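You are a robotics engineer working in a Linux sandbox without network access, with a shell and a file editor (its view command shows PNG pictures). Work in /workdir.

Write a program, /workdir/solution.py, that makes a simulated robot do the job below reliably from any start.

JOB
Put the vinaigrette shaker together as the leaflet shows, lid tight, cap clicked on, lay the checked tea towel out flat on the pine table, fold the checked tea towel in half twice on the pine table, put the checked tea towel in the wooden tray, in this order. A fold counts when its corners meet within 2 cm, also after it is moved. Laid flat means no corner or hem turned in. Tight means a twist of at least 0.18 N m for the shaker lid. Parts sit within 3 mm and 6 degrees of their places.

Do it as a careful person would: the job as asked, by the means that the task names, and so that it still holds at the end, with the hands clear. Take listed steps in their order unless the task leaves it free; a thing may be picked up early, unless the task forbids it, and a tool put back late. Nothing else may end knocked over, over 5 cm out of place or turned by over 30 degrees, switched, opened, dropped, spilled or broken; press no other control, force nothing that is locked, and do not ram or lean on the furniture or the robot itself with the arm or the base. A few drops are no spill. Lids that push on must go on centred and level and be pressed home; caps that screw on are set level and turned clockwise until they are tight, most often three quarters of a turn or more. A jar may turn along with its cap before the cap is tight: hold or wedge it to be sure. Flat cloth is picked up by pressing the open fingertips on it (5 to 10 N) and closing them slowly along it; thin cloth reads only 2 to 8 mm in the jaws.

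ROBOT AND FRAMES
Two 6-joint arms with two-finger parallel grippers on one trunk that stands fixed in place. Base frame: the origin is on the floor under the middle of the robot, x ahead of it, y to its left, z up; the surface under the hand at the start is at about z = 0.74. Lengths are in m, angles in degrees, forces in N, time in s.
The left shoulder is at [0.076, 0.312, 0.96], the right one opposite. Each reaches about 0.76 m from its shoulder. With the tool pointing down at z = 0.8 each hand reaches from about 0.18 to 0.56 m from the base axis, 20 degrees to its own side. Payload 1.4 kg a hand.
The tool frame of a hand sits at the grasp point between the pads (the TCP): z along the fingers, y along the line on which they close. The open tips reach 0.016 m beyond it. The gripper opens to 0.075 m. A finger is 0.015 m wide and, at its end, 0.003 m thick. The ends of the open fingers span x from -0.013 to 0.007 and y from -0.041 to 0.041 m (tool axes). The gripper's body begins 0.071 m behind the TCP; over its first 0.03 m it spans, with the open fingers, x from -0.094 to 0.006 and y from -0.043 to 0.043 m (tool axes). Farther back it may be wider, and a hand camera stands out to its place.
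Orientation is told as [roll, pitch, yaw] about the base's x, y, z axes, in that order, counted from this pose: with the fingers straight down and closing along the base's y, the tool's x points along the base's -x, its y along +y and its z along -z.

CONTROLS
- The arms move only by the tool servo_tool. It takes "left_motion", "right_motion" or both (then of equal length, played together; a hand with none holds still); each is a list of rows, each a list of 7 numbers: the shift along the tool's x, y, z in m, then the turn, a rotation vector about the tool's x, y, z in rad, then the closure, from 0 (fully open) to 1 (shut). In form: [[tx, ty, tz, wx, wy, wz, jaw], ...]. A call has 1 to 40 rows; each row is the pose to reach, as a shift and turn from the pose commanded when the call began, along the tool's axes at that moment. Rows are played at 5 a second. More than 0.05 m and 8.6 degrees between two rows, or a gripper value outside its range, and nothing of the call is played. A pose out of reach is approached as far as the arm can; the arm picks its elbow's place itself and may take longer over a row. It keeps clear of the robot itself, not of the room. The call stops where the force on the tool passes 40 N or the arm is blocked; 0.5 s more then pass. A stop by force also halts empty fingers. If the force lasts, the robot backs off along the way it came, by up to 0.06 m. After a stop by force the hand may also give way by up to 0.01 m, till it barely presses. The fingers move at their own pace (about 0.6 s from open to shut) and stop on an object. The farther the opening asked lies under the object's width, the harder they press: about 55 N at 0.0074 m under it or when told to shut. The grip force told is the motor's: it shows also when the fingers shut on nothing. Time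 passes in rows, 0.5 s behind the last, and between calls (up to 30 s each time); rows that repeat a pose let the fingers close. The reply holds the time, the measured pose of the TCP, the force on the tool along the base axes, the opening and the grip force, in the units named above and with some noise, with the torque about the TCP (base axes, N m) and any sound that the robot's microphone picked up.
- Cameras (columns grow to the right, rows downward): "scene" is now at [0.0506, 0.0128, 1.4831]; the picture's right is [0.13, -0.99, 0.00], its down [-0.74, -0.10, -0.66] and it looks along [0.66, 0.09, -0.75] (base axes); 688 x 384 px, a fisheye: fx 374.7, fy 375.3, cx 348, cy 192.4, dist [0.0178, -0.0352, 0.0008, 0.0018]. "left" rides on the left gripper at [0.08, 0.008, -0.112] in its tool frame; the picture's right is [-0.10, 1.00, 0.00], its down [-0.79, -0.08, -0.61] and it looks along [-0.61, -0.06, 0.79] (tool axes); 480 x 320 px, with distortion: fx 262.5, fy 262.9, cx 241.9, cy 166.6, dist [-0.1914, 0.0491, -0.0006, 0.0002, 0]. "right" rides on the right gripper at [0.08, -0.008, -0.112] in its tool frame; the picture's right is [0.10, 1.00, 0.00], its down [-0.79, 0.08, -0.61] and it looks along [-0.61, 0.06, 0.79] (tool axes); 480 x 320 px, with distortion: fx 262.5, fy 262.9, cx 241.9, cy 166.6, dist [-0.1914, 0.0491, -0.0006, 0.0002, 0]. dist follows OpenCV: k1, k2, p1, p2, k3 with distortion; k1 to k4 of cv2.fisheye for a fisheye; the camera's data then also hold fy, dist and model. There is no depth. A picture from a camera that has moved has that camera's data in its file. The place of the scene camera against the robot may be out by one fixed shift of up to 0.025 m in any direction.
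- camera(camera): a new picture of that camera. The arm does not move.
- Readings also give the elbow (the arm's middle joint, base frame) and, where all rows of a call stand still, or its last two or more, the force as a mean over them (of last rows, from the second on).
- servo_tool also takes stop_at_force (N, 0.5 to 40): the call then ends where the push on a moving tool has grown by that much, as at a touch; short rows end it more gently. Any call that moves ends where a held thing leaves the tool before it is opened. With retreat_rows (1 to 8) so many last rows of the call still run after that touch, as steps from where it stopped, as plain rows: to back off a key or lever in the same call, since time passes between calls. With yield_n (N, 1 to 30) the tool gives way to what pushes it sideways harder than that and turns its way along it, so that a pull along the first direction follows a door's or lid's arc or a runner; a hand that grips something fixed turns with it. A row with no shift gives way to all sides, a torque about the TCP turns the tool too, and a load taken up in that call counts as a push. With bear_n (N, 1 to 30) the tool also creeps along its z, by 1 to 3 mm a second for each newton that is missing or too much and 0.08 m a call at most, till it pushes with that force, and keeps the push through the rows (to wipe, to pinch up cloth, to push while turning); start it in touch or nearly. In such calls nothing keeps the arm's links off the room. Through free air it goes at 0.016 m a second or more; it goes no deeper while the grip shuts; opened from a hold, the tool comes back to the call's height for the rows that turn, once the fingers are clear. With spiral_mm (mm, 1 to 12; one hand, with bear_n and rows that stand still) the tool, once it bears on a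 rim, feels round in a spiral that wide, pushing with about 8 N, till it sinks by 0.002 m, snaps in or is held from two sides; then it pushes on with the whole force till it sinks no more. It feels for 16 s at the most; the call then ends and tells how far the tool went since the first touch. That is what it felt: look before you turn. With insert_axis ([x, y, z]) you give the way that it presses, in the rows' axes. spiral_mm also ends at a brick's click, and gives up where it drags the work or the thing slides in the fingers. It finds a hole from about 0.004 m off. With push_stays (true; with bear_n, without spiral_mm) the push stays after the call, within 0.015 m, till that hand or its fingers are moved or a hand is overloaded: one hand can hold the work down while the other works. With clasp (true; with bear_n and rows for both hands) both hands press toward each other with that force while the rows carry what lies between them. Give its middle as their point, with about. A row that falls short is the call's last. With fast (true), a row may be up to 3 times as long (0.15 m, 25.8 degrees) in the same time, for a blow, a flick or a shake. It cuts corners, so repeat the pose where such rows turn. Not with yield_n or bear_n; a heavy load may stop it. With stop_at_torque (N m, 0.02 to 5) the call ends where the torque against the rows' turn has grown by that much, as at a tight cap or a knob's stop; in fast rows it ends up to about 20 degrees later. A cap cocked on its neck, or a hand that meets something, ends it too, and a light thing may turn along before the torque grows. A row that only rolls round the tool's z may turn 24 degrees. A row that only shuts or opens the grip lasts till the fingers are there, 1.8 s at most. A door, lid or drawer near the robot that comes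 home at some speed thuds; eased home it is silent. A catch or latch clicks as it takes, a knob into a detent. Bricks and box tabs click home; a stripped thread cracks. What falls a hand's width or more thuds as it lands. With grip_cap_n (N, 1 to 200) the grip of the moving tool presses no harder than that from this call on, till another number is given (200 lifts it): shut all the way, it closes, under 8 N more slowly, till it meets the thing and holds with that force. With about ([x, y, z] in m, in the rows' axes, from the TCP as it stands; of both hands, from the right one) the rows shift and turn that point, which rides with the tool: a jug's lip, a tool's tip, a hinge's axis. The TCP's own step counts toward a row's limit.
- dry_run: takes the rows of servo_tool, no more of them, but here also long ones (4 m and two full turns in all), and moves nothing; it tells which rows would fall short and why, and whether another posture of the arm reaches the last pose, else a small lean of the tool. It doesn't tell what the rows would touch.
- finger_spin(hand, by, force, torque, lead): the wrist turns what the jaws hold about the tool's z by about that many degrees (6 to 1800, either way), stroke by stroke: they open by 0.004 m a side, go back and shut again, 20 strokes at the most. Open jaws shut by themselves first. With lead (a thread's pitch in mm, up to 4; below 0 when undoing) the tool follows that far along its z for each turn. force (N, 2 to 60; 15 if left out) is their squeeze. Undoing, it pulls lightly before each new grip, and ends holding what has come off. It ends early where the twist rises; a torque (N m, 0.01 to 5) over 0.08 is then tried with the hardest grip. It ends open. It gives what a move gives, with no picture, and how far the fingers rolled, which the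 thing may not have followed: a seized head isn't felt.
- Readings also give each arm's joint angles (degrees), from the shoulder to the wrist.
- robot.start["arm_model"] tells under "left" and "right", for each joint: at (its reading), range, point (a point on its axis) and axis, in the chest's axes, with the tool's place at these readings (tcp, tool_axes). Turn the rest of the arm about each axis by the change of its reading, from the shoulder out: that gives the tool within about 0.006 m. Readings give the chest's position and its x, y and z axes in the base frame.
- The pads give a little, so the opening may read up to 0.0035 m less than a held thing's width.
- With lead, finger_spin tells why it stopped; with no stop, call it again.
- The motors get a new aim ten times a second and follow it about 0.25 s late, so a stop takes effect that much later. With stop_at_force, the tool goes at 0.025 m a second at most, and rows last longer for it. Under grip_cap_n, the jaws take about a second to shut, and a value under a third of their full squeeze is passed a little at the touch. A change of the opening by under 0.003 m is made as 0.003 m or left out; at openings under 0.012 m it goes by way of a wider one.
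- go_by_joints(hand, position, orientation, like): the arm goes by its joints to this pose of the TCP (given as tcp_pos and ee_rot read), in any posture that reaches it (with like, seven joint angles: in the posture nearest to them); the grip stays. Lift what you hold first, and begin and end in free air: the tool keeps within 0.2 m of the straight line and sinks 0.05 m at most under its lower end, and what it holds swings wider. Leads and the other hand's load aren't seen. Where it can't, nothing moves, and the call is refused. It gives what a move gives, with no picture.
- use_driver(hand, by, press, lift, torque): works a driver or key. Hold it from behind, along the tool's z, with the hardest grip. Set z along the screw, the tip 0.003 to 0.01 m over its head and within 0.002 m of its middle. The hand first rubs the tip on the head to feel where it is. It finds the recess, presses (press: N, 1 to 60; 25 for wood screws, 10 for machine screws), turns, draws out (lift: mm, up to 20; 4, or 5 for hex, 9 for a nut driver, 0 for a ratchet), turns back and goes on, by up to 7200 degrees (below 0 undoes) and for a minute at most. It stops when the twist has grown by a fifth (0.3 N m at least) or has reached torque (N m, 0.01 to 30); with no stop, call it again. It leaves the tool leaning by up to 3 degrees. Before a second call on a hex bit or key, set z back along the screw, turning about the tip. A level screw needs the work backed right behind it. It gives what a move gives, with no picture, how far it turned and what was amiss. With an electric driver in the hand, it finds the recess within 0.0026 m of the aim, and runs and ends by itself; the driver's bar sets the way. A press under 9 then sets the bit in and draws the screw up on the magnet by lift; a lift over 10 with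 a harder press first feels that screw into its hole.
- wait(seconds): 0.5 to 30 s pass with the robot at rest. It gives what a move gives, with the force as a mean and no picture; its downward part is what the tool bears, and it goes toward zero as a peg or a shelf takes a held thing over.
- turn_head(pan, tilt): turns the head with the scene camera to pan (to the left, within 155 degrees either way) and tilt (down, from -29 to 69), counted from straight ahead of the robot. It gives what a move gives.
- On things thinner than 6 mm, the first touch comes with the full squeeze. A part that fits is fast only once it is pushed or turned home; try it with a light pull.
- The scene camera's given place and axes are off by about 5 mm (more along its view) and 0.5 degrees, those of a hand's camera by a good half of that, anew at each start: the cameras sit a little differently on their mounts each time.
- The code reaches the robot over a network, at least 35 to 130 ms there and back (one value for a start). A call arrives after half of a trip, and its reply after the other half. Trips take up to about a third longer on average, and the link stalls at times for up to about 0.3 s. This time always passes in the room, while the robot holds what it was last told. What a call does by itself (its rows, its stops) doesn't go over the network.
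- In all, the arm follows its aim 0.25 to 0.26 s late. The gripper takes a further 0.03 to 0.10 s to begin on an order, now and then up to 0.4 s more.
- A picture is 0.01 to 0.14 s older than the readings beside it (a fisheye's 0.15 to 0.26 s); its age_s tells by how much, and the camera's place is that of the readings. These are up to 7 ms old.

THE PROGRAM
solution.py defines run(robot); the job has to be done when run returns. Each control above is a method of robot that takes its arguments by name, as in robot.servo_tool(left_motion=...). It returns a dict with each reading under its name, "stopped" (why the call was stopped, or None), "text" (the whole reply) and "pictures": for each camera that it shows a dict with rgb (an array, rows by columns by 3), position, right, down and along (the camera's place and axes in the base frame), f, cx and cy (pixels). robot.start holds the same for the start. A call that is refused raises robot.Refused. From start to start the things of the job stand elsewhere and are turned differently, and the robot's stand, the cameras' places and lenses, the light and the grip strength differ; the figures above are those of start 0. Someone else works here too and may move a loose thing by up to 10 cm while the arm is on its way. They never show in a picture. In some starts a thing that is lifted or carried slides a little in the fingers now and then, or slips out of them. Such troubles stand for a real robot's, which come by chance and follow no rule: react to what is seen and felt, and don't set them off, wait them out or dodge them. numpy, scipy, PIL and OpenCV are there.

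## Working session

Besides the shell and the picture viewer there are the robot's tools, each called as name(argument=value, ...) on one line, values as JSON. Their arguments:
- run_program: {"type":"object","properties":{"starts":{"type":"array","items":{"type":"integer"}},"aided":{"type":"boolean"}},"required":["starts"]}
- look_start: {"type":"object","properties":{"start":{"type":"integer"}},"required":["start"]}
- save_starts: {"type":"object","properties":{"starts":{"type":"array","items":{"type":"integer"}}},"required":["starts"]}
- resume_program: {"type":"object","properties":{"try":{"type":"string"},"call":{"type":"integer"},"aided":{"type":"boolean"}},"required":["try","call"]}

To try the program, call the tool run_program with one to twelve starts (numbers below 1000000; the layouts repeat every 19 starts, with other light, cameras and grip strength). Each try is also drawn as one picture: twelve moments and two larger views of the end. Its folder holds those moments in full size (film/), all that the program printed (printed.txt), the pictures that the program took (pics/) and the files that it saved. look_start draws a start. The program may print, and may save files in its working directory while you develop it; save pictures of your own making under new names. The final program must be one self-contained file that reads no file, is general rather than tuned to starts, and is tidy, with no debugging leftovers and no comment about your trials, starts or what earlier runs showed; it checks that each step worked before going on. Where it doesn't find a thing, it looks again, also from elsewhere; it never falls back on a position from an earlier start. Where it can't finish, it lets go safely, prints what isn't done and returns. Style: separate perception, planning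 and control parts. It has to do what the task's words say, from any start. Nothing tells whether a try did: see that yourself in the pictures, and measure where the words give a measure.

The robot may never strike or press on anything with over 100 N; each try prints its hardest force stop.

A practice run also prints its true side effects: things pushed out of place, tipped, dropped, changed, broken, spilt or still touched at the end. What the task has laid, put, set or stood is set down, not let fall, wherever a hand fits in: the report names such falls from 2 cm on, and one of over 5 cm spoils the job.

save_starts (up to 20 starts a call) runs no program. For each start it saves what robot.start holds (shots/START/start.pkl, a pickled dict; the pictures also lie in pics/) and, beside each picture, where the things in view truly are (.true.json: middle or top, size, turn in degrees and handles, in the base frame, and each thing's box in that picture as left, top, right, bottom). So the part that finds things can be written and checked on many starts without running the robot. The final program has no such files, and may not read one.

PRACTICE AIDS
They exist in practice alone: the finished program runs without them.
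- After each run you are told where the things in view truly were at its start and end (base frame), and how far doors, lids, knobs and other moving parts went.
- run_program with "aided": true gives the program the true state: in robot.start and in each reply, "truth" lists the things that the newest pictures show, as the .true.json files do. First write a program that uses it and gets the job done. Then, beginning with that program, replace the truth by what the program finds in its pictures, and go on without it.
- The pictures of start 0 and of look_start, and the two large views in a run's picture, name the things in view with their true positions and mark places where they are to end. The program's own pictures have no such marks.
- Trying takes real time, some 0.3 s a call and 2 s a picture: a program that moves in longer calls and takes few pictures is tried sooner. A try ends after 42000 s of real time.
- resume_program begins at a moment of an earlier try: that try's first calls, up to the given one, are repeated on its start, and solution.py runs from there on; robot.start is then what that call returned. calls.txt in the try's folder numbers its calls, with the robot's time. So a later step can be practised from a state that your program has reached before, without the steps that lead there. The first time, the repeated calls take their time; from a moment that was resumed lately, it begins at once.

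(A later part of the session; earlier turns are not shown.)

```bash
cd /workdir/dev; cat env.py mk.sh v9.py; cat > r1.py <<'E'
from env import *
import sys
for name in sys.argv[1:]:
    L=load_log(name); print(name); print('\n'.join(l[:170] for l in L['lines'] if 'tuck' in l or 'pressed' in l))
    for k,(n,a,r) in enumerate(L['calls'][:22]):
        if n=='servo_tool' and 'right_motion' in a and r['right_tcp_pos'][2]<0.79:
            print(k,len(a['right_motion']),r['right_tcp_pos'],r['right_ee_rot'],r.get('right_mean force'),r['right_torque'],r['right_opening'],r['right_joint angles'])
E
ls ../runs | tail -8; python3 r1.py 054_start62 055_start62
```

```text
import sys; sys.path.insert(0,'/workdir/dev')
import build, mont, glob, json
open('/tmp/sol_dev.py','w').write(build.source(True)); sys.path.insert(0,'/tmp')
from sol_dev import *
import sol_dev
def show(ims,cols=2,scale=1.0,out='/workdir/view/a.png'): mont.mont([np.ascontiguousarray(i) for i in ims],out,cols,scale)
#!/bin/bash
# mk.sh LIB RUN CHECKPOINT 'body'
cd /workdir/dev; cat $1 > /tmp/x.py; printf 'def body(robot):\n    job=resume(robot); rig=job.rig; L,R=rig.arms\n    %s\n' "$4" >> /tmp/x.py; python3 build.py /tmp/x.py $2 $3
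from env import *
import sys
def mark(v):
    im=np.ascontiguousarray(v.rgb).copy(); t=v.truth.get('checked tea towel')
    for k,c in enumerate(t['own_corners'] if t else []):
        p=v.project(np.array(c)).astype(int); cv2.circle(im,tuple(map(int,p)),2,(0,0,255),-1); cv2.putText(im,str(k),(int(p[0])+4,int(p[1])-4),0,0.45,(0,0,255),1)
    return im
if __name__=='__main__':
    ims=[]
    for a in sys.argv[1].split(','):
        r,lo,hi=a.split(':'); L=load_log(r); vs=[v for v in L['views'] if int(lo)<=v.call<=int(hi) and (not v.fisheye or len(sys.argv)>4)]; print([v.call for v in vs])
        ims+=[mark(v)[50:370,150:630] if v.fisheye else mark(v) for v in vs]
    show(ims,int(sys.argv[2]),float(sys.argv[3]))
048_start62
049_start62
050_start62
051_start62
052_start62
053_start62
054_start62
055_start62
054_start62
[424] pressed [-2.765 -0.777  7.884] 15.21 11.19
[427] tuck right f 15.21 open 0.0048 0.0046 [[17, -15], [16, -14], [-17, -9], [-31, -14]]
[437] pressed [-2.975  0.697 -1.828] 13.32 12
[440] tuck left f 13.32 open 0.002 0.002 [[1, 6], [2, 4], [8, 12], [7, 10]]
3 6 [0.4052, -0.1268, 0.7732] [1.2, 3.3, 82.2] [-0.05, -0.53, 0.99] [0.0, 0.03, 0.02] 0.0448 [32.3, 46.2, 0.0, 89.1, 47.7, 91.7, -49.8]
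4 6 [0.4044, -0.1276, 0.7601] [1.3, 3.4, 82.2] [0.37, 0.1, 2.91] [0.04, 0.12, 0.02] 0.0448 [32.4, 47.7, 0.0, 89.9, 45.6, 91.7, -49.8]
5 4 [0.404, -0.1276, 0.7597] [1.4, 3.4, 82.2] [0.55, -0.26, 7.16] [0.05, 0.19, 0.04] 0.0448 [32.4, 47.7, 0.0, 90.0, 45.5, 91.7, -49.7]
6 4 [0.4033, -0.1273, 0.7593] [1.4, 3.4, 82.2] [0.18, -0.46, 11.31] [0.07, 0.3, 0.05] 0.0448 [32.4, 47.7, 0.0, 90.0, 45.5, 91.7, -49.7]
7 4 [0.4029, -0.1272, 0.7591] [1.5, 3.4, 82.1] [0.54, -0.72, 15.21] [0.05, 0.37, 0.01] 0.0448 [32.4, 47.8, 0.0, 90.0, 45.6, 91.7, -49.5]
8 17 [0.3977, -0.127, 0.7588] [2.3, 3.9, 81.8] [-1.39, -0.11, 16.52] [0.13, 0.01, -0.02] 0.0048 [32.7, 47.9, 0.0, 90.1, 46.3, 91.5, -48.9]
9 4 [0.4009, -0.126, 0.7647] [1.9, 3.9, 81.7] [-0.27, -0.32, -0.84] [0.03, -0.01, 0.04] 0.0046 [32.7, 47.5, 0.0, 89.2, 47.3, 91.7, -48.9]
11 9 [0.4029, -0.1275, 0.7579] [-23.8, -15.4, 84.4] [1.71, 0.76, -0.79] [-0.01, 0.07, 0.05] 0.0044 [33.3, 29.9, 0.0, 129.0, -6.8, 93.7, -48.8]
055_start62
[425] pressed [-2.531 -1.134  7.699] 21.01 16
[428] tuck right f 21.01 open 0.0028 0.0026 [[8, -10], [8, -10], [-17, -11], [-30, -16]]
[441] pressed [-4.788 -0.668 -3.48 ] 22.92 21.52
[444] tuck left f 22.92 open 0.0022 0.0022 [[1, 10], [2, 8], [10, 13], [9, 11]]
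[464] pressed [-0.49  -1.102  9.096] 8.3 2.46
[474] pressed [-3.206 -0.326 -0.997] 7.88 8
3 6 [0.4057, -0.1266, 0.7734] [1.1, 3.2, 82.0] [0.13, -0.49, 0.98] [0.01, 0.04, 0.02] 0.0448 [32.3, 46.2, 0.0, 89.0, 47.7, 91.7, -49.6]
4 6 [0.4048, -0.1274, 0.76] [1.2, 3.3, 82.0] [0.47, -0.1, 3.48] [0.06, 0.15, 0.01] 0.0448 [32.3, 47.7, 0.0, 89.9, 45.4, 91.8, -49.5]
5 4 [0.4043, -0.1273, 0.7597] [1.2, 3.3, 81.9] [0.43, -0.29, 7.12] [0.05, 0.18, -0.01] 0.0448 [32.4, 47.7, 0.0, 90.0, 45.4, 91.7, -49.4]
6 4 [0.4036, -0.1273, 0.7593] [1.3, 3.4, 81.9] [0.23, -0.47, 11.27] [0.07, 0.3, 0.05] 0.0448 [32.4, 47.7, 0.0, 90.0, 45.4, 91.8, -49.4]
7 4 [0.4032, -0.1271, 0.759] [1.4, 3.4, 82.0] [0.03, -0.91, 16.39] [0.11, 0.35, 0.01] 0.0448 [32.5, 47.8, 0.0, 89.9, 45.5, 91.7, -49.4]
8 4 [0.403, -0.1273, 0.7589] [1.4, 3.4, 82.0] [1.15, -0.34, 21.01] [0.11, 0.43, 0.01] 0.0448 [32.5, 47.8, 0.0, 90.0, 45.5, 91.7, -49.4]
9 17 [0.3995, -0.1277, 0.7586] [1.8, 4.3, 81.7] [-0.96, -0.02, 22.3] [0.07, 0.02, 0.04] 0.0028 [32.8, 48.0, 0.0, 90.0, 46.2, 92.0, -48.8]
10 4 [0.404, -0.1249, 0.7681] [1.2, 4.0, 81.7] [0.09, 0.02, -1.21] [0.05, 0.01, 0.01] 0.0026 [32.9, 47.3, 0.0, 88.6, 47.7, 92.3, -48.8]
12 9 [0.4034, -0.1278, 0.7568] [-24.5, -15.6, 84.3] [1.97, 0.38, -0.4] [-0.01, 0.08, 0.06] 0.0026 [33.3, 30.1, 0.0, 129.6, -8.3, 94.1, -48.6]
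```

```bash
cd /workdir/dev; cat >> xk.py <<'E'
def lever(a,pose):
    """where along the closing line the load acts"""
    return (a.torque-np.cross(pose.R@TIPS,a.force))@np.cross(pose.R[:,1],UP)/max(a.force[2],3)
def level(job,a,pose,gap,step=1.0):
    rig=job.rig; push=a.load; axis=unit(np.cross(pose.R[:,1],UP)); turn=0; last=0; T=a.target; out=[]
    for _ in range(9):
        l=lever(a,pose); out.append((round(turn,2),round(1000*l),round(a.force[2],1),round(math.degrees(a.pose.R[2,1]),2)))
        if abs(l)<0.1*gap: break
        if l*last<0: step/=2
        turn+=step*np.sign(l); last=l
        rig.follow({a:[T.turned(rotation(axis*turn),T.to_base(TIPS))]},least=2,push={a:push},hold=3)
    trace('level',a.name,out,level=0)
    return pose.turned(rotation(axis*turn),pose.to_base(TIPS))
def tuck(job,a,pose,gap,line,force=8,rows=8):
    c0=C(); pose=job.press_on(a,pose,gap,force,0.0012); pose=level(job,a,pose,gap); f=a.force[2]; p0=a.pose.p; shut(job,[a],rows); o=a.opening; d=a.pose.p-p0
    job.grips[a]=wrap(yaw_of(pose)-line); job.rig.straight({a:pose.raised(0.004)},pace=0.01); job.rig.look(a); trace('tuck',a.name,'f',f,'open',o,a.opening,mm(d),mm((C()-c0)[:,:2]),level=0)
E
./mk.sh xk.py 050_start62 fold1 'fold2(job,gap=0.055,force=12,rows=12,inset=0.02)'
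```

```text
resume 050_start62 call 416
```

resume_program(try="050_start62", call=416, aided=true)

```text
start 62: the program ran to its end; ended at 986 s after 46 calls; force stops 0; side effects: none; picture: runs/056_start62/film.png
truly, at the start (base frame, m): vinaigrette shaker middle [0.567, 0.199, 0.767], turned 81.0 degrees; strainer insert middle [0.406, 0.342, 0.754], turned -126.0 degrees; shaker lid middle [0.308, 0.396, 0.764], turned -136.0 degrees; spout cap middle [0.326, 0.236, 0.755], turned -21.0 degrees; checked tea towel middle [0.373, -0.029, 0.764], its own corners [[0.402, -0.084, 0.741], [0.246, 0.004, 0.741], [0.295, -0.092, 0.743], [0.57, -0.007, 0.741]], 16% lying open; pine table top [0.535, -0.05, 0.74], turned -90.0 degrees; linen tray top [0.336, -0.437, 0.745], turned -99.0 degrees; prep board middle [0.36, 0.296, 0.743], turned -94.0 degrees
truly, at the end (base frame, m): vinaigrette shaker middle [0.387, 0.424, 0.8], turned 4.0 degrees; shaker lid middle [0.387, 0.424, 0.862], turned 98.0 degrees; spout cap middle [0.387, 0.424, 0.878], turned 9.0 degrees; checked tea towel middle [0.414, 0.021, 0.749], its own corners [[0.473, -0.155, 0.746], [0.41, 0.091, 0.746], [0.554, 0.042, 0.75], [0.46, -0.134, 0.743]], 34% lying open; pine table top [0.535, -0.05, 0.74], turned -90.0 degrees; linen tray top [0.336, -0.437, 0.745], turned -99.0 degrees; wooden tray middle [0.336, -0.437, 0.755], turned -99.0 degrees; prep board middle [0.36, 0.296, 0.743], turned -94.0 degrees
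[417] sheet [371, 251]
[419] shift [-2, 1, 0] 80 0
[428] level right [(0, 27, (12.5), 0.14), ((1.0), -19, (11.2), 1.48), ((0.5), 24, (7.3), 0.52), ((0.75), -3, (11.2), 1.3)]
[431] tuck right f 11.16 open 0.0088 0.0086 [-2, 0, 0] [[20, -17], [19, -17], [-20, -8], [-27, -11]]
[434] shift [-8, -8, 0] -100 0
[449] level left [(0, -25, (13.7), -0.56), ((-1.0), 25, (12.7), -1.47), ((-0.5), -31, (7.9), -0.56), ((-0.75), 12, (12.5), -1.26), ((-0.62), -31, (7.9), -0.55), ((-0.69), -11, (7.8), -0.66), ((-0.75), 0, (12.6), -1.06)]
[452] tuck left f 12.6 open 0.0086 0.0086 [0, -1, 0] [[1, 7], [1, 7], [10, 13], [9, 11]]
[452] open 0.0086 0.0076 span 0.1958
[455] hang c1-c0 [-124, 249, -55] c2-c3 [10, 179, -73] c3-c0 [5, 18, 21] max 284 open 0.13 top 0.99 [65, 10, 13, 86]
[457] laid c1-c0 [-61, 246, 1] c2-c3 [97, 176, 7] c3-c0 [-14, 21, -3] max 253 open 0.33 top 0.781
[462] fold2 c1-c0 [-63, 246, 0] c2-c3 [94, 176, 7] c3-c0 [-13, 21, -3] max 254 open 0.34 top 0.781
real 325 calls 462
```

```bash
cd /workdir/dev; python3 v9.py 056_start62:430:462 3 0.8 s; grep -n ">" ../runs/056_start62/trace.txt | head; python3 - <<'E'
from env import *
L=load_log('056_start62')
for k,(n,a,r) in enumerate(L['calls']):
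    if k>=33 and n=='servo_tool': print(416+k+1,r['left_opening'],r['right_opening'],r['left_grip_force'],r['right_grip_force'],r['left_tcp_pos'],r['right_tcp_pos'])
E
```

```text
[431, 434, 452, 455, 457, 462]
450 0.0086 0.0076 42.1 44.9 [0.427, 0.0787, 0.7575] [0.405, -0.1272, 0.7594]
451 0.0086 0.0076 41.5 45.1 [0.4284, 0.0797, 0.7591] [0.405, -0.1272, 0.7595]
453 0.0084 0.0076 41.1 45.6 [0.4326, 0.0824, 0.9878] [0.4018, -0.1308, 0.9687]
454 0.0084 0.0076 39.6 44.2 [0.5365, 0.0669, 0.9823] [0.545, -0.149, 0.9705]
456 0.0084 0.0078 39.8 45.2 [0.3016, 0.0638, 0.7635] [0.3193, -0.1471, 0.7589]
458 0.0254 0.0252 0.0 0.0 [0.3013, 0.0641, 0.7631] [0.3185, -0.1468, 0.7579]
459 0.0256 0.0252 0.1 0.1 [0.3107, 0.0564, 0.8219] [0.3195, -0.1449, 0.8064]
460 0.0256 0.0252 0.0 0.0 [0.307, 0.1102, 0.9464] [0.3178, -0.1986, 0.9263]
461 0.073 0.0732 0.2 0.0 [0.1931, 0.5068, 0.9914] [0.2008, -0.4876, 0.9839]
```

View /workdir/view/a.png

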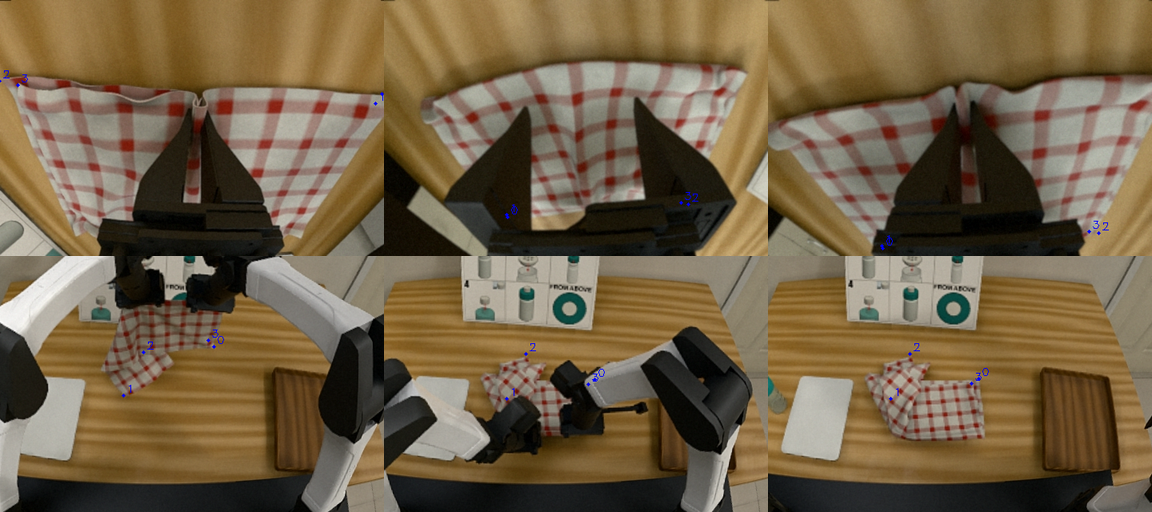

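```bash
cd /workdir/dev; python3 - <<'E'
from env import *
ims=[]
for r,c in (('054_start62',427),('055_start62',428),('056_start62',431)):
    L=load_log(r); v=[v for v in L['views'] if v.call==c][0]
    ims.append(cv2.resize(v.rgb[85:175,190:310],None,fx=4,fy=4,interpolation=cv2.INTER_CUBIC))
show(ims,3,1.0)
E
```

```text
(no output)
```

View /workdir/view/a.png

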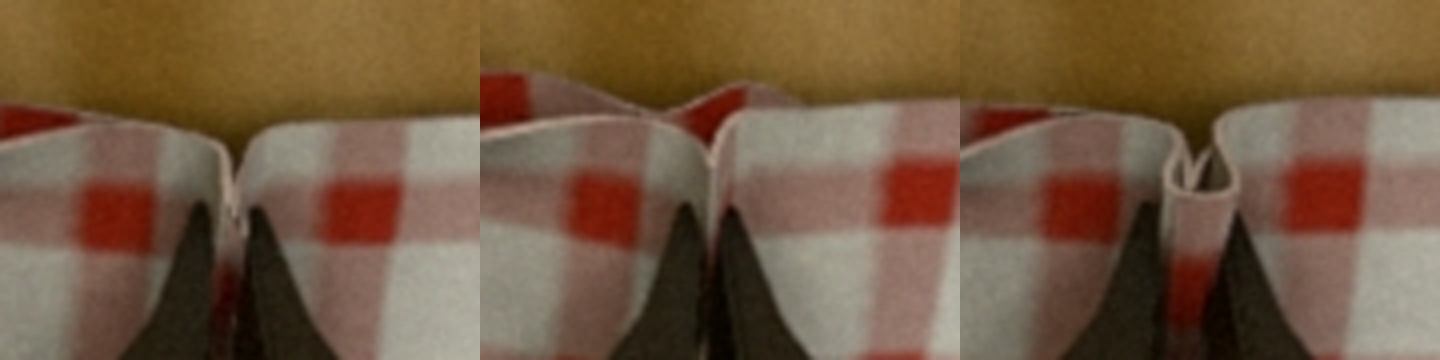

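```bash
cd /workdir/runs; grep -h "tuck \|regrip \|ploughed" 0[345]*/trace.txt | cut -c1-75 | awk '{printf "%s | ", $0; if (NR%2==0) print ""}' | head -40; echo; grep -h "pinched" 0[23]*/trace.txt | awk '{print int($3*1000+0.5)}' | sort -n | uniq -c | tr '\n' ';'
```

```text
[392] ploughed [21, -7, 1] 0.0028 [-2.9   3.64  3.17] | [423] ploughed [7, 18, 0] 0.0022 [-2.67 -2.89  5.92] | 
[437] ploughed [-5, -16, 1] 0.002 [-3.17  4.05  5.1 ] | [425] ploughed [-1, 14, 1] 0.0028 [-2.26 -3.55  5.54] | 
[437] ploughed [-2, -6, 0] 0.002 [-3.65  3.98  6.09] | [429] ploughed [6, 13, -2] 0.0018 [-2.49 -2.75  4.58] sag 0.005321 | 
[440] ploughed [-4, -9, -1] 0.0018 [-3.55  3.21  5.41] sag -0.002163 | [427] tuck right f 15.21 open 0.0048 0.0046 [[17, -15], [16, -14], [-17, -9 | 
[440] tuck left f 13.32 open 0.002 0.002 [[1, 6], [2, 4], [8, 12], [7, 10]] | [428] tuck right f 21.01 open 0.0028 0.0026 [[8, -10], [8, -10], [-17, -11] | 
[444] tuck left f 22.92 open 0.0022 0.0022 [[1, 10], [2, 8], [10, 13], [9,  | [467] regrip right [22, -12, 7] 0.0024 0.0024 sag 0.009096 [[3, -4], [0, 0] | 
[431] tuck right f 11.16 open 0.0088 0.0086 [-2, 0, 0] [[20, -17], [19, -17 | [452] tuck left f 12.6 open 0.0086 0.0086 [0, -1, 0] [[1, 7], [1, 7], [10,  | 

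      5 0;      2 1;     51 2;     17 3;      4 4;      1 5;      3 7;      1 9;
```

```bash
cd /workdir/dev; cat >> xk.py <<'E'
def nudge(rig,a,pose,hold=3):
    dq=a.joints_for(pose)-a.goal
    track=[(a.aim+dq*s,a.course,Step(a.goal+dq*s,a.gap,a.load)) for s in [0,0.5]+[1]*(hold+1)]
    m={a.name+'_motion':rig._relative(a,track)}; a.aim,a.goal=a.aim+dq,a.goal+dq; rig._servo([a],m,{})
def level(job,a,pose,gap):
    rig=job.rig; axis=unit(np.cross(pose.R[:,1],UP)); out=[]; r0=a.pose.R[2,1]
    for _ in range(8):
        l=lever(a,pose); out.append((round(1000*l),round(a.force[2])))
        if abs(l)<0.12*gap: break
        T=a.target; nudge(rig,a,T.turned(rotation(axis*np.clip(4.5*l*a.force[2],-1.5,1.5)),T.to_base(TIPS)))
    trace('level',a.name,out,round(math.degrees(a.pose.R[2,1]),2),level=0)
    return pose.turned(rotation(axis*math.degrees(pose.R[2,1]-a.pose.R[2,1])*-1),pose.to_base(TIPS))
def trial(job,a,S,dx,inset,gap,force,rows,again=0):
    rig=job.rig; h=S.size[1]/2; pose=tips_at(S.at(dx,-h+inset),tool_axes(S.yaw+90)); 
    rig.travel(a,pose.raised(0.03),height=0.79,hold=0,gap=gap,grip_cap_n=200); rig.look(a); c0=C()
    pose=job.press_on(a,pose,gap,force,0.003); pose=level(job,a,pose,gap); shut(job,[a],rows); o=[a.opening]
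    for _ in range(again):
        if 0.0034<a.opening<0.006: break
        rig.straight({a:pose.raised(0.003)},pace=0.01,hold=0); rig.grip([a],0.022,rows=2,hold=2); rig.follow({a:[pose]},least=4,push={a:-UP*force*0.7}); shut(job,[a],4); o.append(a.opening)
    rig.straight({a:pose.raised(0.004)},pace=0.01); rig.look(a); c1=C()
    rig.straight({a:pose.raised(0.06)},pace=0.015); rig.look(a); c2=C()
    trace('trial',dx,inset,gap,force,'open',o,a.opening,'gather',mm((c1-c0)[:,0]),'lift',mm((c2-c1)[:,0]),level=0)
    rig.straight({a:pose.raised(0.003)},pace=0.015,hold=0); rig.follow({a:[pose]},least=3,push={a:-UP*5}); rig.grip([a],WIDEST,rows=6,hold=1); rig.straight({a:pose.raised(0.03)},hold=0)
E
./mk.sh xk.py 050_start62 fold1 'S=Sheet(job.survey(),-10); rig.travel(R,tips_at(S.at(0,-0.1),tool_axes(80)).raised(0.05),hold=0); [trial(job,R,S,*p) for p in ((0.004,0.02,0.055,12,10,2),(-0.03,0.02,0.05,10,10,2),(0.035,0.02,0.06,10,10,2),(0,0.02,0.07,10,10,2),(-0.02,0.02,0.045,10,10,2))]'
```

```text
resume 050_start62 call 416
```

resume_program(try="050_start62", call=416, aided=true)

```text
start 62: the program ran to its end; ended at 1118 s after 114 calls; force stops 0; side effects: none; picture: runs/057_start62/film.png
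truly, at the start (base frame, m): vinaigrette shaker middle [0.567, 0.199, 0.767], turned 81.0 degrees; strainer insert middle [0.406, 0.342, 0.754], turned -126.0 degrees; shaker lid middle [0.308, 0.396, 0.764], turned -136.0 degrees; spout cap middle [0.326, 0.236, 0.755], turned -21.0 degrees; checked tea towel middle [0.373, -0.029, 0.764], its own corners [[0.402, -0.084, 0.741], [0.246, 0.004, 0.741], [0.295, -0.092, 0.743], [0.57, -0.007, 0.741]], 16% lying open; pine table top [0.535, -0.05, 0.74], turned -90.0 degrees; linen tray top [0.336, -0.437, 0.745], turned -99.0 degrees; prep board middle [0.36, 0.296, 0.743], turned -94.0 degrees
truly, at the end (base frame, m): vinaigrette shaker middle [0.387, 0.424, 0.8], turned 4.0 degrees; shaker lid middle [0.387, 0.424, 0.862], turned 98.0 degrees; spout cap middle [0.387, 0.424, 0.878], turned 9.0 degrees; checked tea towel middle [0.377, -0.068, 0.748], its own corners [[0.233, -0.163, 0.746], [0.221, -0.135, 0.753], [0.457, -0.216, 0.753], [0.44, -0.184, 0.743]], 37% lying open; pine table top [0.535, -0.05, 0.74], turned -90.0 degrees; wooden tray middle [0.336, -0.437, 0.755], turned -99.0 degrees; prep board middle [0.36, 0.296, 0.743], turned -94.0 degrees; shaker leaflet middle [0.772, 0.039, 0.873], turned -96.0 degrees
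[428] level right [(28, 12), (20, 13), (0, 13)] 1.33
[437] trial 0.004 0.02 0.055 12 open [0.0076, 0.004] 0.004 gather [26, 24, -19, -27] lift [29, 28, -20, -21]
[450] level right [(-12, 12), (-7, 12), (1, 15)] -0.19
[455] trial -0.03 0.02 0.05 10 open [0.0036] 0.0036 gather [35, 15, -14, -12] lift [22, 17, 3, 3]
[471] level right [(33, 12), (22, 13), (-9, 13), (-13, 13), (-1, 14)] 1.42
[484] trial 0.035 0.02 0.06 10 open [0.0068, 0.0076, 0.0032] 0.0032 gather [-5, -4, -15, -8] lift [2, 2, -8, 1]
[497] level right [(34, 13), (24, 13), (26, 12), (4, 12)] 2.47
[510] trial 0 0.02 0.07 10 open [0.0072, 0.006, 0.0058] 0.004 gather [27, 18, 15, 6] lift [-1, -1, 5, 5]
[521] level right [(2, 12)] 0.94
[526] trial -0.02 0.02 0.045 10 open [0.0052] 0.003 gather [4, 9, -14, -18] lift [-4, -3, -8, -19]
real 903 calls 530
```

```bash
cd /workdir/dev; cat >> xk.py <<'E'
def tuck(job,a,pose,gap,line,force=8,rows=8,want=(0.0004,0.01)):
    rig=job.rig; c0=C(); pose=job.press_on(a,pose,gap,force,0.0012); pose=level(job,a,pose,gap); shut(job,[a],rows); o=[a.opening]
    for _ in range(3):
        if want[0]<a.opening<want[1]: break
        rig.straight({a:pose.raised(0.003)},pace=0.01,hold=0); rig.grip([a],0.022,rows=2,hold=2); rig.follow({a:[pose]},least=4,push={a:-UP*force*0.7}); shut(job,[a],4); o.append(a.opening)
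    job.grips[a]=wrap(yaw_of(pose)-line); rig.straight({a:pose.raised(0.004)},pace=0.01); rig.look(a); trace('tuck',a.name,'open',o,a.opening,mm((C()-c0)[:,:2]),level=0)
def fold2(job,bias=0.004,gap=0.05,force=11,rows=10,inset=0.02):
    rig=job.rig; L,R=rig.arms; S=Sheet(job.survey(),-10); trace('sheet',mm(S.size),level=0); h=S.size[1]/2
    pts={L:S.at(bias,h-0.016),R:S.at(bias,-h+inset)}; line=bearing(pts[L]-pts[R]); length=0.485*S.size[0]
    tuck(job,R,aim(job,R,S,pts[R],along(line),gap),gap,line,force,rows,(0.0034,0.006))
    job.carry({R:[(R.target.to_base(TIPS)+UP*0.002,None)]},lean=30)
    tuck(job,L,aim(job,L,S,pts[L],along(line),gap),gap,line,force,rows,(0.0004,0.006))
    mid,span=held(job)
    pair(job,[(mid,TABLE+0.03,line),(mid,TABLE+0.1,line),(mid,TABLE+length+0.045,line)],span,hold=0,pace=0.018)
    lay(job,vec(0.39,-0.04,0),180,length,span,90); away(job,'fold2')
E
./mk.sh xk.py 050_start62 fold1 'fold2(job)'
```

```text
resume 050_start62 call 416
```

resume_program(try="050_start62", call=416, aided=true)

```text
start 62: the program ran to its end; ended at 1000 s after 58 calls; force stops 0; side effects: none; picture: runs/058_start62/film.png
truly, at the start (base frame, m): vinaigrette shaker middle [0.567, 0.199, 0.767], turned 81.0 degrees; strainer insert middle [0.406, 0.342, 0.754], turned -126.0 degrees; shaker lid middle [0.308, 0.396, 0.764], turned -136.0 degrees; spout cap middle [0.326, 0.236, 0.755], turned -21.0 degrees; checked tea towel middle [0.373, -0.029, 0.764], its own corners [[0.402, -0.084, 0.741], [0.246, 0.004, 0.741], [0.295, -0.092, 0.743], [0.57, -0.007, 0.741]], 16% lying open; pine table top [0.535, -0.05, 0.74], turned -90.0 degrees; linen tray top [0.336, -0.437, 0.745], turned -99.0 degrees; prep board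 middle [0.36, 0.296, 0.743], turned -94.0 degrees
truly, at the end (base frame, m): vinaigrette shaker middle [0.387, 0.424, 0.8], turned 4.0 degrees; shaker lid middle [0.387, 0.424, 0.862], turned 98.0 degrees; spout cap middle [0.387, 0.424, 0.878], turned 9.0 degrees; checked tea towel middle [0.404, -0.01, 0.751], its own corners [[0.473, -0.168, 0.746], [0.455, 0.031, 0.75], [0.56, 0.007, 0.748], [0.462, -0.143, 0.743]], 31% lying open; pine table top [0.535, -0.05, 0.74], turned -90.0 degrees; linen tray top [0.336, -0.437, 0.745], turned -99.0 degrees; wooden tray middle [0.336, -0.437, 0.755], turned -99.0 degrees; prep board middle [0.36, 0.296, 0.743], turned -94.0 degrees
[417] sheet [371, 251]
[419] shift [-3, 1, 0] 80 0
[427] level right [(25, 13), (13, 14), (0, 13)] 1.11
[442] tuck right open [0.0088, 0.0084, 0.008, 0.008] 0.0074 [[21, -19], [20, -19], [-21, -8], [-29, -12]]
[445] shift None -100 0
[457] level left [(-14, 14), (-9, 13), (22, 13), (9, 15), (-22, 16), (-6, 13)] -0.94
[464] tuck left open [0.0084, 0.0034] 0.0034 [[1, 17], [2, 14], [8, 10], [7, 8]]
[464] open 0.0034 0.0074 span 0.203
[467] hang c1-c0 [-6, 199, -53] c2-c3 [47, 138, -78] c3-c0 [27, 9, 24] max 208 open 0.1 top 0.985 [58, 5, 4, 82]
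[469] laid c1-c0 [-17, 199, 4] c2-c3 [96, 151, 4] c3-c0 [-11, 25, -2] max 200 open 0.28 top 0.783
[474] fold2 c1-c0 [-18, 199, 4] c2-c3 [98, 150, 5] c3-c0 [-11, 25, -3] max 200 open 0.31 top 0.783
real 483 calls 474
```

```bash
cd /workdir/dev; ./mk.sh xk.py 050_start62 fold1 'fold2(job,bias=-0.0005)'
```

```text
resume 050_start62 call 416
```

resume_program(try="050_start62", call=416, aided=true)

```text
start 62: the program ran to its end; ended at 1018 s after 49 calls; force stops 0; side effects: checked towel is still touched; picture: runs/059_start62/film.png
truly, at the start (base frame, m): vinaigrette shaker middle [0.567, 0.199, 0.767], turned 81.0 degrees; strainer insert middle [0.406, 0.342, 0.754], turned -126.0 degrees; shaker lid middle [0.308, 0.396, 0.764], turned -136.0 degrees; spout cap middle [0.326, 0.236, 0.755], turned -21.0 degrees; checked tea towel middle [0.373, -0.029, 0.764], its own corners [[0.402, -0.084, 0.741], [0.246, 0.004, 0.741], [0.295, -0.092, 0.743], [0.57, -0.007, 0.741]], 16% lying open; pine table top [0.535, -0.05, 0.74], turned -90.0 degrees; linen tray top [0.336, -0.437, 0.745], turned -99.0 degrees; prep board middle [0.36, 0.296, 0.743], turned -94.0 degrees
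truly, at the end (base frame, m): checked tea towel middle [0.386, -0.044, 0.747], its own corners [[0.455, -0.173, 0.745], [0.454, -0.157, 0.741], [0.474, -0.153, 0.771], [0.457, -0.155, 0.757]], 24% lying open; pine table top [0.535, -0.05, 0.74], turned -90.0 degrees; prep board middle [0.36, 0.296, 0.743], turned -94.0 degrees; wooden tray middle [0.336, -0.437, 0.755], turned -99.0 degrees
[417] sheet [371, 251]
[419] shift [-3, 1, 0] 80 0
[426] level right [(29, 12), (15, 13), (15, 13), (-4, 13)] 1.17
[433] tuck right open [0.0062, 0.0056] 0.0024 [[19, -19], [14, -16], [-22, -11], [-38, -12]]
[436] shift None -100 0
[444] level left [(-22, 13), (5, 14)] -1.25
[459] tuck left open [0.0086, 0.0084, 0.0084, 0.0088] 0.0086 [[0, 19], [2, 16], [9, 13], [7, 11]]
[459] open 0.0086 0.0022 span 0.2127
[462] hang c1-c0 [5, 16, -6] c2-c3 [8, 3, -25] c3-c0 [32, 21, 19] max 47 open 0.07 top 0.993 [72, 66, 66, 91]
[464] laid c1-c0 [-2, 15, -4] c2-c3 [17, 3, 13] c3-c0 [1, 16, 13] max 37 open 0.24 top 0.775
[465] ~~~~~~~~^^^^^^^^^^^^^^^^^^^^^^^^^^^
  File "solution.py", line 1837, in grip
    self._servo(arms, motions, options)
    ~~~~~~~~~~~^^^^^^^^^^^^^^^^^^^^^^^^
  File "solution.py", line 1737, in _servo
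    raise Dropped(stopped)
<run_path>.Dropped: stopped in row 1 (left hand): the held thing left the tool; the commanded pose is now the measured one

real 474 calls 465
```

```bash
cd /workdir/dev; python3 v9.py 059_start62:417:465 4 0.8 s
```

```text
[417, 419, 433, 436, 459, 462, 464]
```

View /workdir/view/a.png

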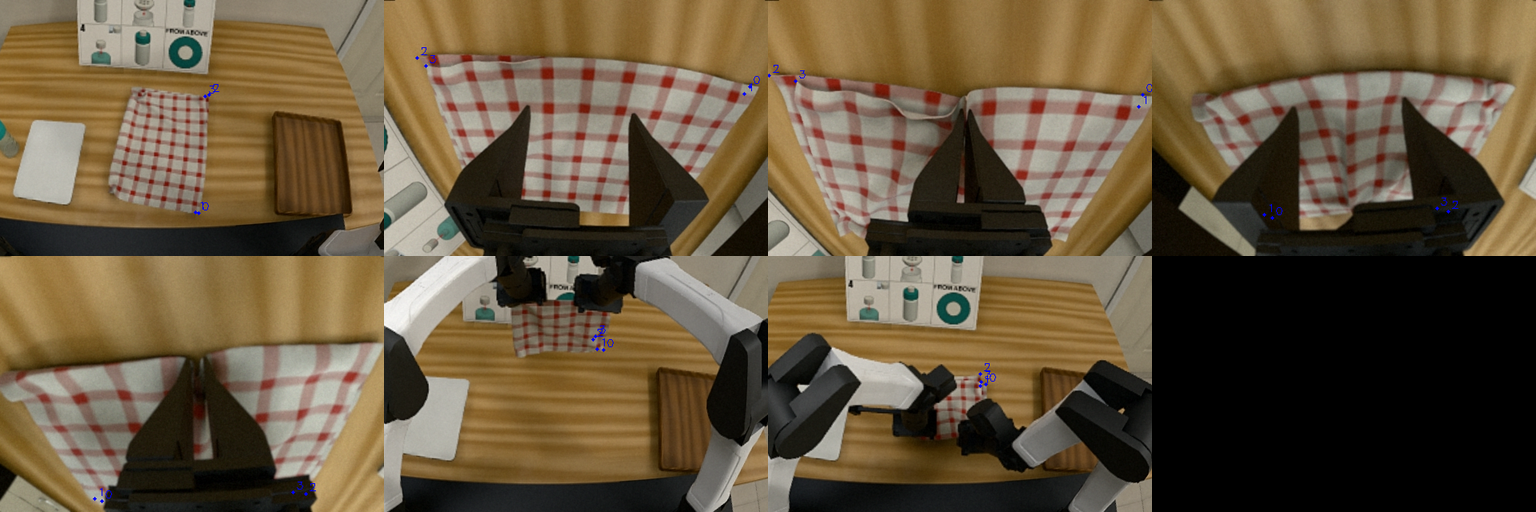

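```bash
cd /workdir/dev; cat xj.py; sed -n 1,140p src/20_view.py
```

```text
def C(): return np.array(TRUTH['checked tea towel']['own_corners'])
def mm(v): return (np.asarray(v)*1000).round(0).astype(int).tolist()
def resume(robot):
    rig,(layout,parts,spread)=restore(robot,BLOB); job=TowelJob(rig,layout,parts.values()); job.parts=parts; job.spread=spread; return job
def gaps():
    c=C(); return 'c1-c0',mm(c[1]-c[0]),'c2-c3',mm(c[2]-c[3]),'c3-c0',mm(c[3]-c[0]),'max',round(1000*norm(c[:,None]-c).max()),'open',TRUTH['checked tea towel']['lies_open'],'top',TRUTH['checked tea towel']['top_z']
def pair(job,stations,span,**o):
    job.carry({a:[(p+heading(way+90)*a.side*span/2,way-45*a.side) for p,way in stations] for a in job.rig.arms},**o)
def take_edge(job,way,order,inset):
    S=Sheet(job.survey(),way); trace('sheet',mm(S.size),S.yaw,level=0); tips={}
    for a in order:
        g=Corner(S.at(-S.size[0]/2,a.side*S.size[1]/2),heading(S.yaw-45*a.side))
        c=replace(job.find_corner(a,g,False),inward=g.inward); tips[a]=c.tip
        job.pinch_corner(a,c,False,inset); trace(a.name,'open',a.opening,'yaw',round(yaw_of(a.target)),'lean',round(angle_between(a.target.R[:,2],-UP)),[mm(d) for d in C()-fingertips(a) if norm(d)<0.06],level=0)
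        if a is order[0]: job.carry({a:[(a.target.to_base(TIPS),None)]},lean=30,hold=0)
    L,R=job.rig.arms
    return S,(fingertips(L)+fingertips(R))/2,S.size[1]*0.955-1.41*inset-0.004
def hang(job,S,mid,span,start,way,length):
    u=heading(S.yaw); turn=wrap(way-S.yaw); top=at_height(start,TABLE+length+0.02); over=at_height(mid+u*0.3*length,TABLE+0.6*length)
    pair(job,[(at_height(mid+u*0.02,TABLE+0.08),S.yaw),(over*0.7+top*0.3,S.yaw+turn*0.5),(top,way)],span,hold=8,pace=0.022); 
    for k in range(4): job.rig.look(); trace('hang',mm(C()-top),level=0); job.rig.call('wait',seconds=0.6)
    trace([mm(fingertips(a)-top) for a in job.rig.arms],level=0)
def fold(job,way0,order,near,way,name,inset=0.016,drag=0.03,land=0.0,floor=0.006):
    rig=job.rig; S,mid,span=take_edge(job,way0,order,inset); length=S.size[0]*0.965-0.7*inset; u=heading(way)
    hang(job,S,mid,span,near-u*drag,way,length)
    st=[(-0.01,1.0),(0.1,0.92),(0.27,0.8),(0.5,0.63),(0.62,0.48),(0.5,0.47),(0.35,0.42),(0.2,0.33)]
    pair(job,[(at_height(near+u*(a*length-drag*max(1-2*a,0)*(k<3)),TABLE+h*length),way) for k,(a,h) in enumerate(st)]+[(at_height(near+u*0.05,TABLE+0.065),way)],span,pace=0.018,hold=3)
    ends={}
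    for a in rig.arms:
        g=Corner(at_height(near+heading(way+90)*a.side*(span/2+0.7*inset),TABLE),heading(way-45*a.side))
        c=Cloth(rig.look(a),job.layout,patch(g.tip,0.13)).corner_near(g,0.08); trace('under',a.name,c and (mm(c.tip-g.tip),round(c.angle),towel_truth(c)),level=0)
        ends[a]=(c or g).tip+g.inward*(inset-land)
    rig.look(); c0=C()
    job.carry({a:[(at_height(ends[a]+u*0.012,TABLE+0.03),None),(at_height(ends[a],TABLE+floor),None)] for a in rig.arms},pace=0.01,hold=3)
    rig.look(); trace('landed',*gaps(),'moved',[mm(d) for d in C()-c0 if norm(d)<0.03],[mm(fingertips(a)-ends[a]) for a in rig.arms],level=0)
    away(job,name)
def away(job,name):
    L,R=job.rig.arms; job.release(L,R,gap=0.03); job.withdraw(); job.survey(); trace(name,*gaps(),level=0); checkpoint(name,job.rig,(job.layout,job.parts,job.spread))


# ======================================================================================
# Perception
# ======================================================================================

def camera_pose(picture):
    """The camera's pose as the robot reports it."""
    u, _, v = np.linalg.svd(np.array([picture["right"], picture["down"], picture["along"]], float).T)
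    return Pose(vec(picture["position"]), u @ v)


def corrected(pose, error):
    """A camera's pose after a shift (mm) and a turn about its own axes (degrees)."""
    return Pose(pose.p + error[:3] / 1000, pose.R @ rotation(error[3:]))


class View:
    """A picture with its camera. One from a hand also knows that hand's joints and pose."""

    def __init__(self, picture, pose, q=None, hand=None):
        self.rgb = np.asarray(picture["rgb"])
        self.pose, self.rated_pose, self.q, self.hand = pose, camera_pose(picture), q, hand
        self.focal = vec(picture["f"], picture["fy"])
        self.centre = vec(picture["cx"], picture["cy"])
        self.dist = vec(picture["dist"])
        self.fisheye = picture["model"] == "fisheye"
        trace_view(self)  #DBG

    def smooth(self, sigma=0.7):
        return cv2.GaussianBlur(self.rgb.astype(np.float32), (0, 0), sigma)

    def project(self, points, pose=None):
        """The pixels of points; those far outside the field of view land off the picture."""
        x, y, z = np.moveaxis((pose or self.pose).to_local(np.asarray(points, float)), -1, 0)
        k, off_axis = self.dist, np.hypot(x, y)
        if self.fisheye:
            angle = np.arctan2(off_axis, z)
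            a2 = angle * angle
            scale = angle * (1 + a2 * (k[0] + a2 * (k[1] + a2 * (k[2] + a2 * k[3])))) / np.maximum(off_axis, 1e-9)
            return np.stack([x * scale, y * scale], -1) * self.focal + self.centre
        depth = np.maximum(z, off_axis / 2 + 1e-6)
        x, y = x / depth, y / depth
        r2 = x * x + y * y
        scale = 1 + r2 * (k[0] + r2 * (k[1] + r2 * k[4]))
        return np.stack([x * scale + 2 * k[2] * x * y + k[3] * (r2 + 2 * x * x),
                         y * scale + 2 * k[3] * x * y + k[2] * (r2 + 2 * y * y)], -1) * self.focal + self.centre

    def rays(self, pixels):
        pixels = np.ascontiguousarray(pixels, float)
        matrix = np.array([[self.focal[0], 0, self.centre[0]], [0, self.focal[1], self.centre[1]], [0, 0, 1]])
        flat = pixels.reshape(-1, 1, 2)
        if self.fisheye:
            plane = cv2.fisheye.undistortPoints(flat, matrix, self.dist)
        else:
            plane = cv2.undistortPointsIter(flat, matrix, self.dist, None, None, (3, 30, 1e-8))
        rays = unit(np.c_[plane.reshape(-1, 2), np.ones(len(flat))]) @ self.pose.R.T
        return rays.reshape(pixels.shape[:-1] + (3,))

    def on_level(self, pixels, z):
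        rays = self.rays(pixels)
        return self.pose.p + rays * ((z - self.pose.p[2]) / np.minimum(rays[..., 2], -0.02))[..., None]

    def shows(self, pixels, border=2):
        height, width = self.rgb.shape[:2]
        return ((pixels >= border) & (pixels <= (width - 1 - border, height - 1 - border))).all(-1)

    def from_above(self, image, grid, z=TABLE):
        """An image of this view, resampled onto a level grid; zero where it shows nothing."""
        pixels = self.project(grid.points(z)).astype(np.float32)
        return cv2.remap(image, pixels[..., 0], pixels[..., 1], cv2.INTER_LINEAR)


@dataclass
class Grid:
    """A map of a part of the table: rows run along x, columns along y."""
    x: tuple
    y: tuple
    cell: float

    @property
    def shape(self):
        return tuple(round((high - low) / self.cell) for low, high in (self.x, self.y))

    def points(self, z):
        xs, ys = (low + np.arange(count) * self.cell for (low, _), count in zip((self.x, self.y), self.shape))
        return np.stack(np.broadcast_arrays(xs[:, None], ys[None, :], z), -1)

    def place(self, cells):
        return np.asarray(cells) * self.cell + (self.x[0], self.y[0])

    def cells(self, places):
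        return (np.asarray(places)[..., :2] - (self.x[0], self.y[0])) / self.cell


WORKTOP = Grid((0.16, 0.80), (-0.76, 0.66), 0.004)


def sample(image, pixels):
    return ndimage.map_coordinates(image, [pixels[..., 1], pixels[..., 0]], order=1, mode="nearest")


def disc(radius):
    return cv2.getStructuringElement(cv2.MORPH_ELLIPSE, (2 * radius + 1, 2 * radius + 1))


def grown(mask, radius):
    """A mask grown by so many pixels, or shrunk if the radius is negative."""
    operation = cv2.dilate if radius > 0 else cv2.erode
    return operation(mask.astype(np.uint8), disc(abs(radius))) > 0


class Colours:
    """Colour cues of a view, taken against the pine so that light and colour cast drop out."""

    def __init__(self, view):
        self.image = view.smooth()
        logs = np.log(self.image + 3)
        blue, green = logs[..., 2] - logs[..., 0], logs[..., 1] - logs[..., 0]
        top = self.image.max(2)
        pine = (blue < -0.55) & (green > 0.55 * blue) & (green < -0.05) & (top > 40)
        pine &= top > 0.75 * np.median(top[pine]) if pine.any() else pine
        if pine.sum() < 200:
            self.pine, pine_blue, pine_green = np.percentile(top, 70), -0.95, -0.33
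        else:
            self.pine, pine_blue, pine_green = (np.median(cue[pine]) for cue in (top, blue, green))
        self.brightness = top / self.pine
        self.blue, self.green = blue - pine_blue, green - pine_green
        self.dark = self.brightness < 0.3
        self.pale = np.clip(self.blue / 0.8, 0, 1)
        self.dim = (math.log(self.pine) + pine_green - logs[..., 1]) / 0.5
        self.red = 0.33 * self.blue - self.green
        self.cloth = (self.blue - self.green) / 0.42


def steepest_fall(image, pixels, normals, reach):
    """Where along each normal an image falls most steeply: the offsets and the falls."""
    offsets = np.arange(-reach - 2, reach + 2.01, 0.5)
    profiles = sample(image, pixels[:, None] + normals[:, None] * offsets[:, None])
    falls = profiles[:, :-6] - profiles[:, 6:]
```

```bash
cd /workdir/runs; grep -l "landed" 0*/trace.txt; for r in $(grep -l landed 0*/trace.txt); do echo $r; grep "landed\|fold1\|fold2\|under\| open .* yaw" $r | cut -c1-210; done
```

```text
032_start62/trace.txt
034_start62/trace.txt
043_start62/trace.txt
044_start62/trace.txt
032_start62/trace.txt
[407] landed tips [[15, -20, 20], [20, 12, 18]] corners [26, -10, 12] [23, 15, 8] tail moved [[-1, 2, -2], [-1, 0, 0]]
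[417] checkpoint fold1
034_start62/trace.txt
[410] landed tips [[10, -5, 10], [12, 2, 11]] corners [12, -4, 9] [15, 6, 1] tail moved [[-1, 2, -7], [-4, 0, 0]]
[420] checkpoint fold1
043_start62/trace.txt
[389] right open 0.002 yaw -46 lean 8 [[-14, 15, -3]]
[400] left open 0.0022 yaw -121 lean 0 [[6, 10, 5]]
[406] under left None
[407] under right ([-11, 23, 0], 85, 'c0 err [-5.  2. -6.]')
[410] landed c1-c0 [-2, -9, 1] c2-c3 [-21, -35, -7] c3-c0 [34, 339, 13] max 350 open 0.46 top 0.769 moved [[-3, 6, -5], [0, 4, 0]] [[-1, 2, 3], [-2, 1, 14]]
[415] fold1 c1-c0 [-12, 3, 2] c2-c3 [-13, -41, -11] c3-c0 [28, 344, 11] max 345 open 0.47 top 0.769
[415] checkpoint fold1
044_start62/trace.txt
[390] right open 0.002 yaw -46 lean 8 [[-3, 10, 13]]
[402] left open 0.002 yaw -121 lean 0 [[2, 6, 3]]
[415] under left None
[416] under right ([-16, 21, 0], 86, 'c0 err [-6.  2. -6.]')
[419] landed c1-c0 [-8, 6, 20] c2-c3 [-3, -25, -4] c3-c0 [20, 343, 11] max 344 open 0.46 top 0.767 moved [[-2, 3, -5], [-1, 2, -3]] [[-5, 0, 7], [-7, 6, 12]]
[424] fold1 c1-c0 [-18, 8, 8] c2-c3 [0, -23, -5] c3-c0 [13, 353, 9] max 353 open 0.48 top 0.77
[424] checkpoint fold1
```

```bash
cd /workdir/dev; python3 v9.py 044_start62:384:430 4 0.8 s
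```

```text
[390, 393, 402, 405, 407, 409, 411, 415, 416, 417, 419, 424]
```

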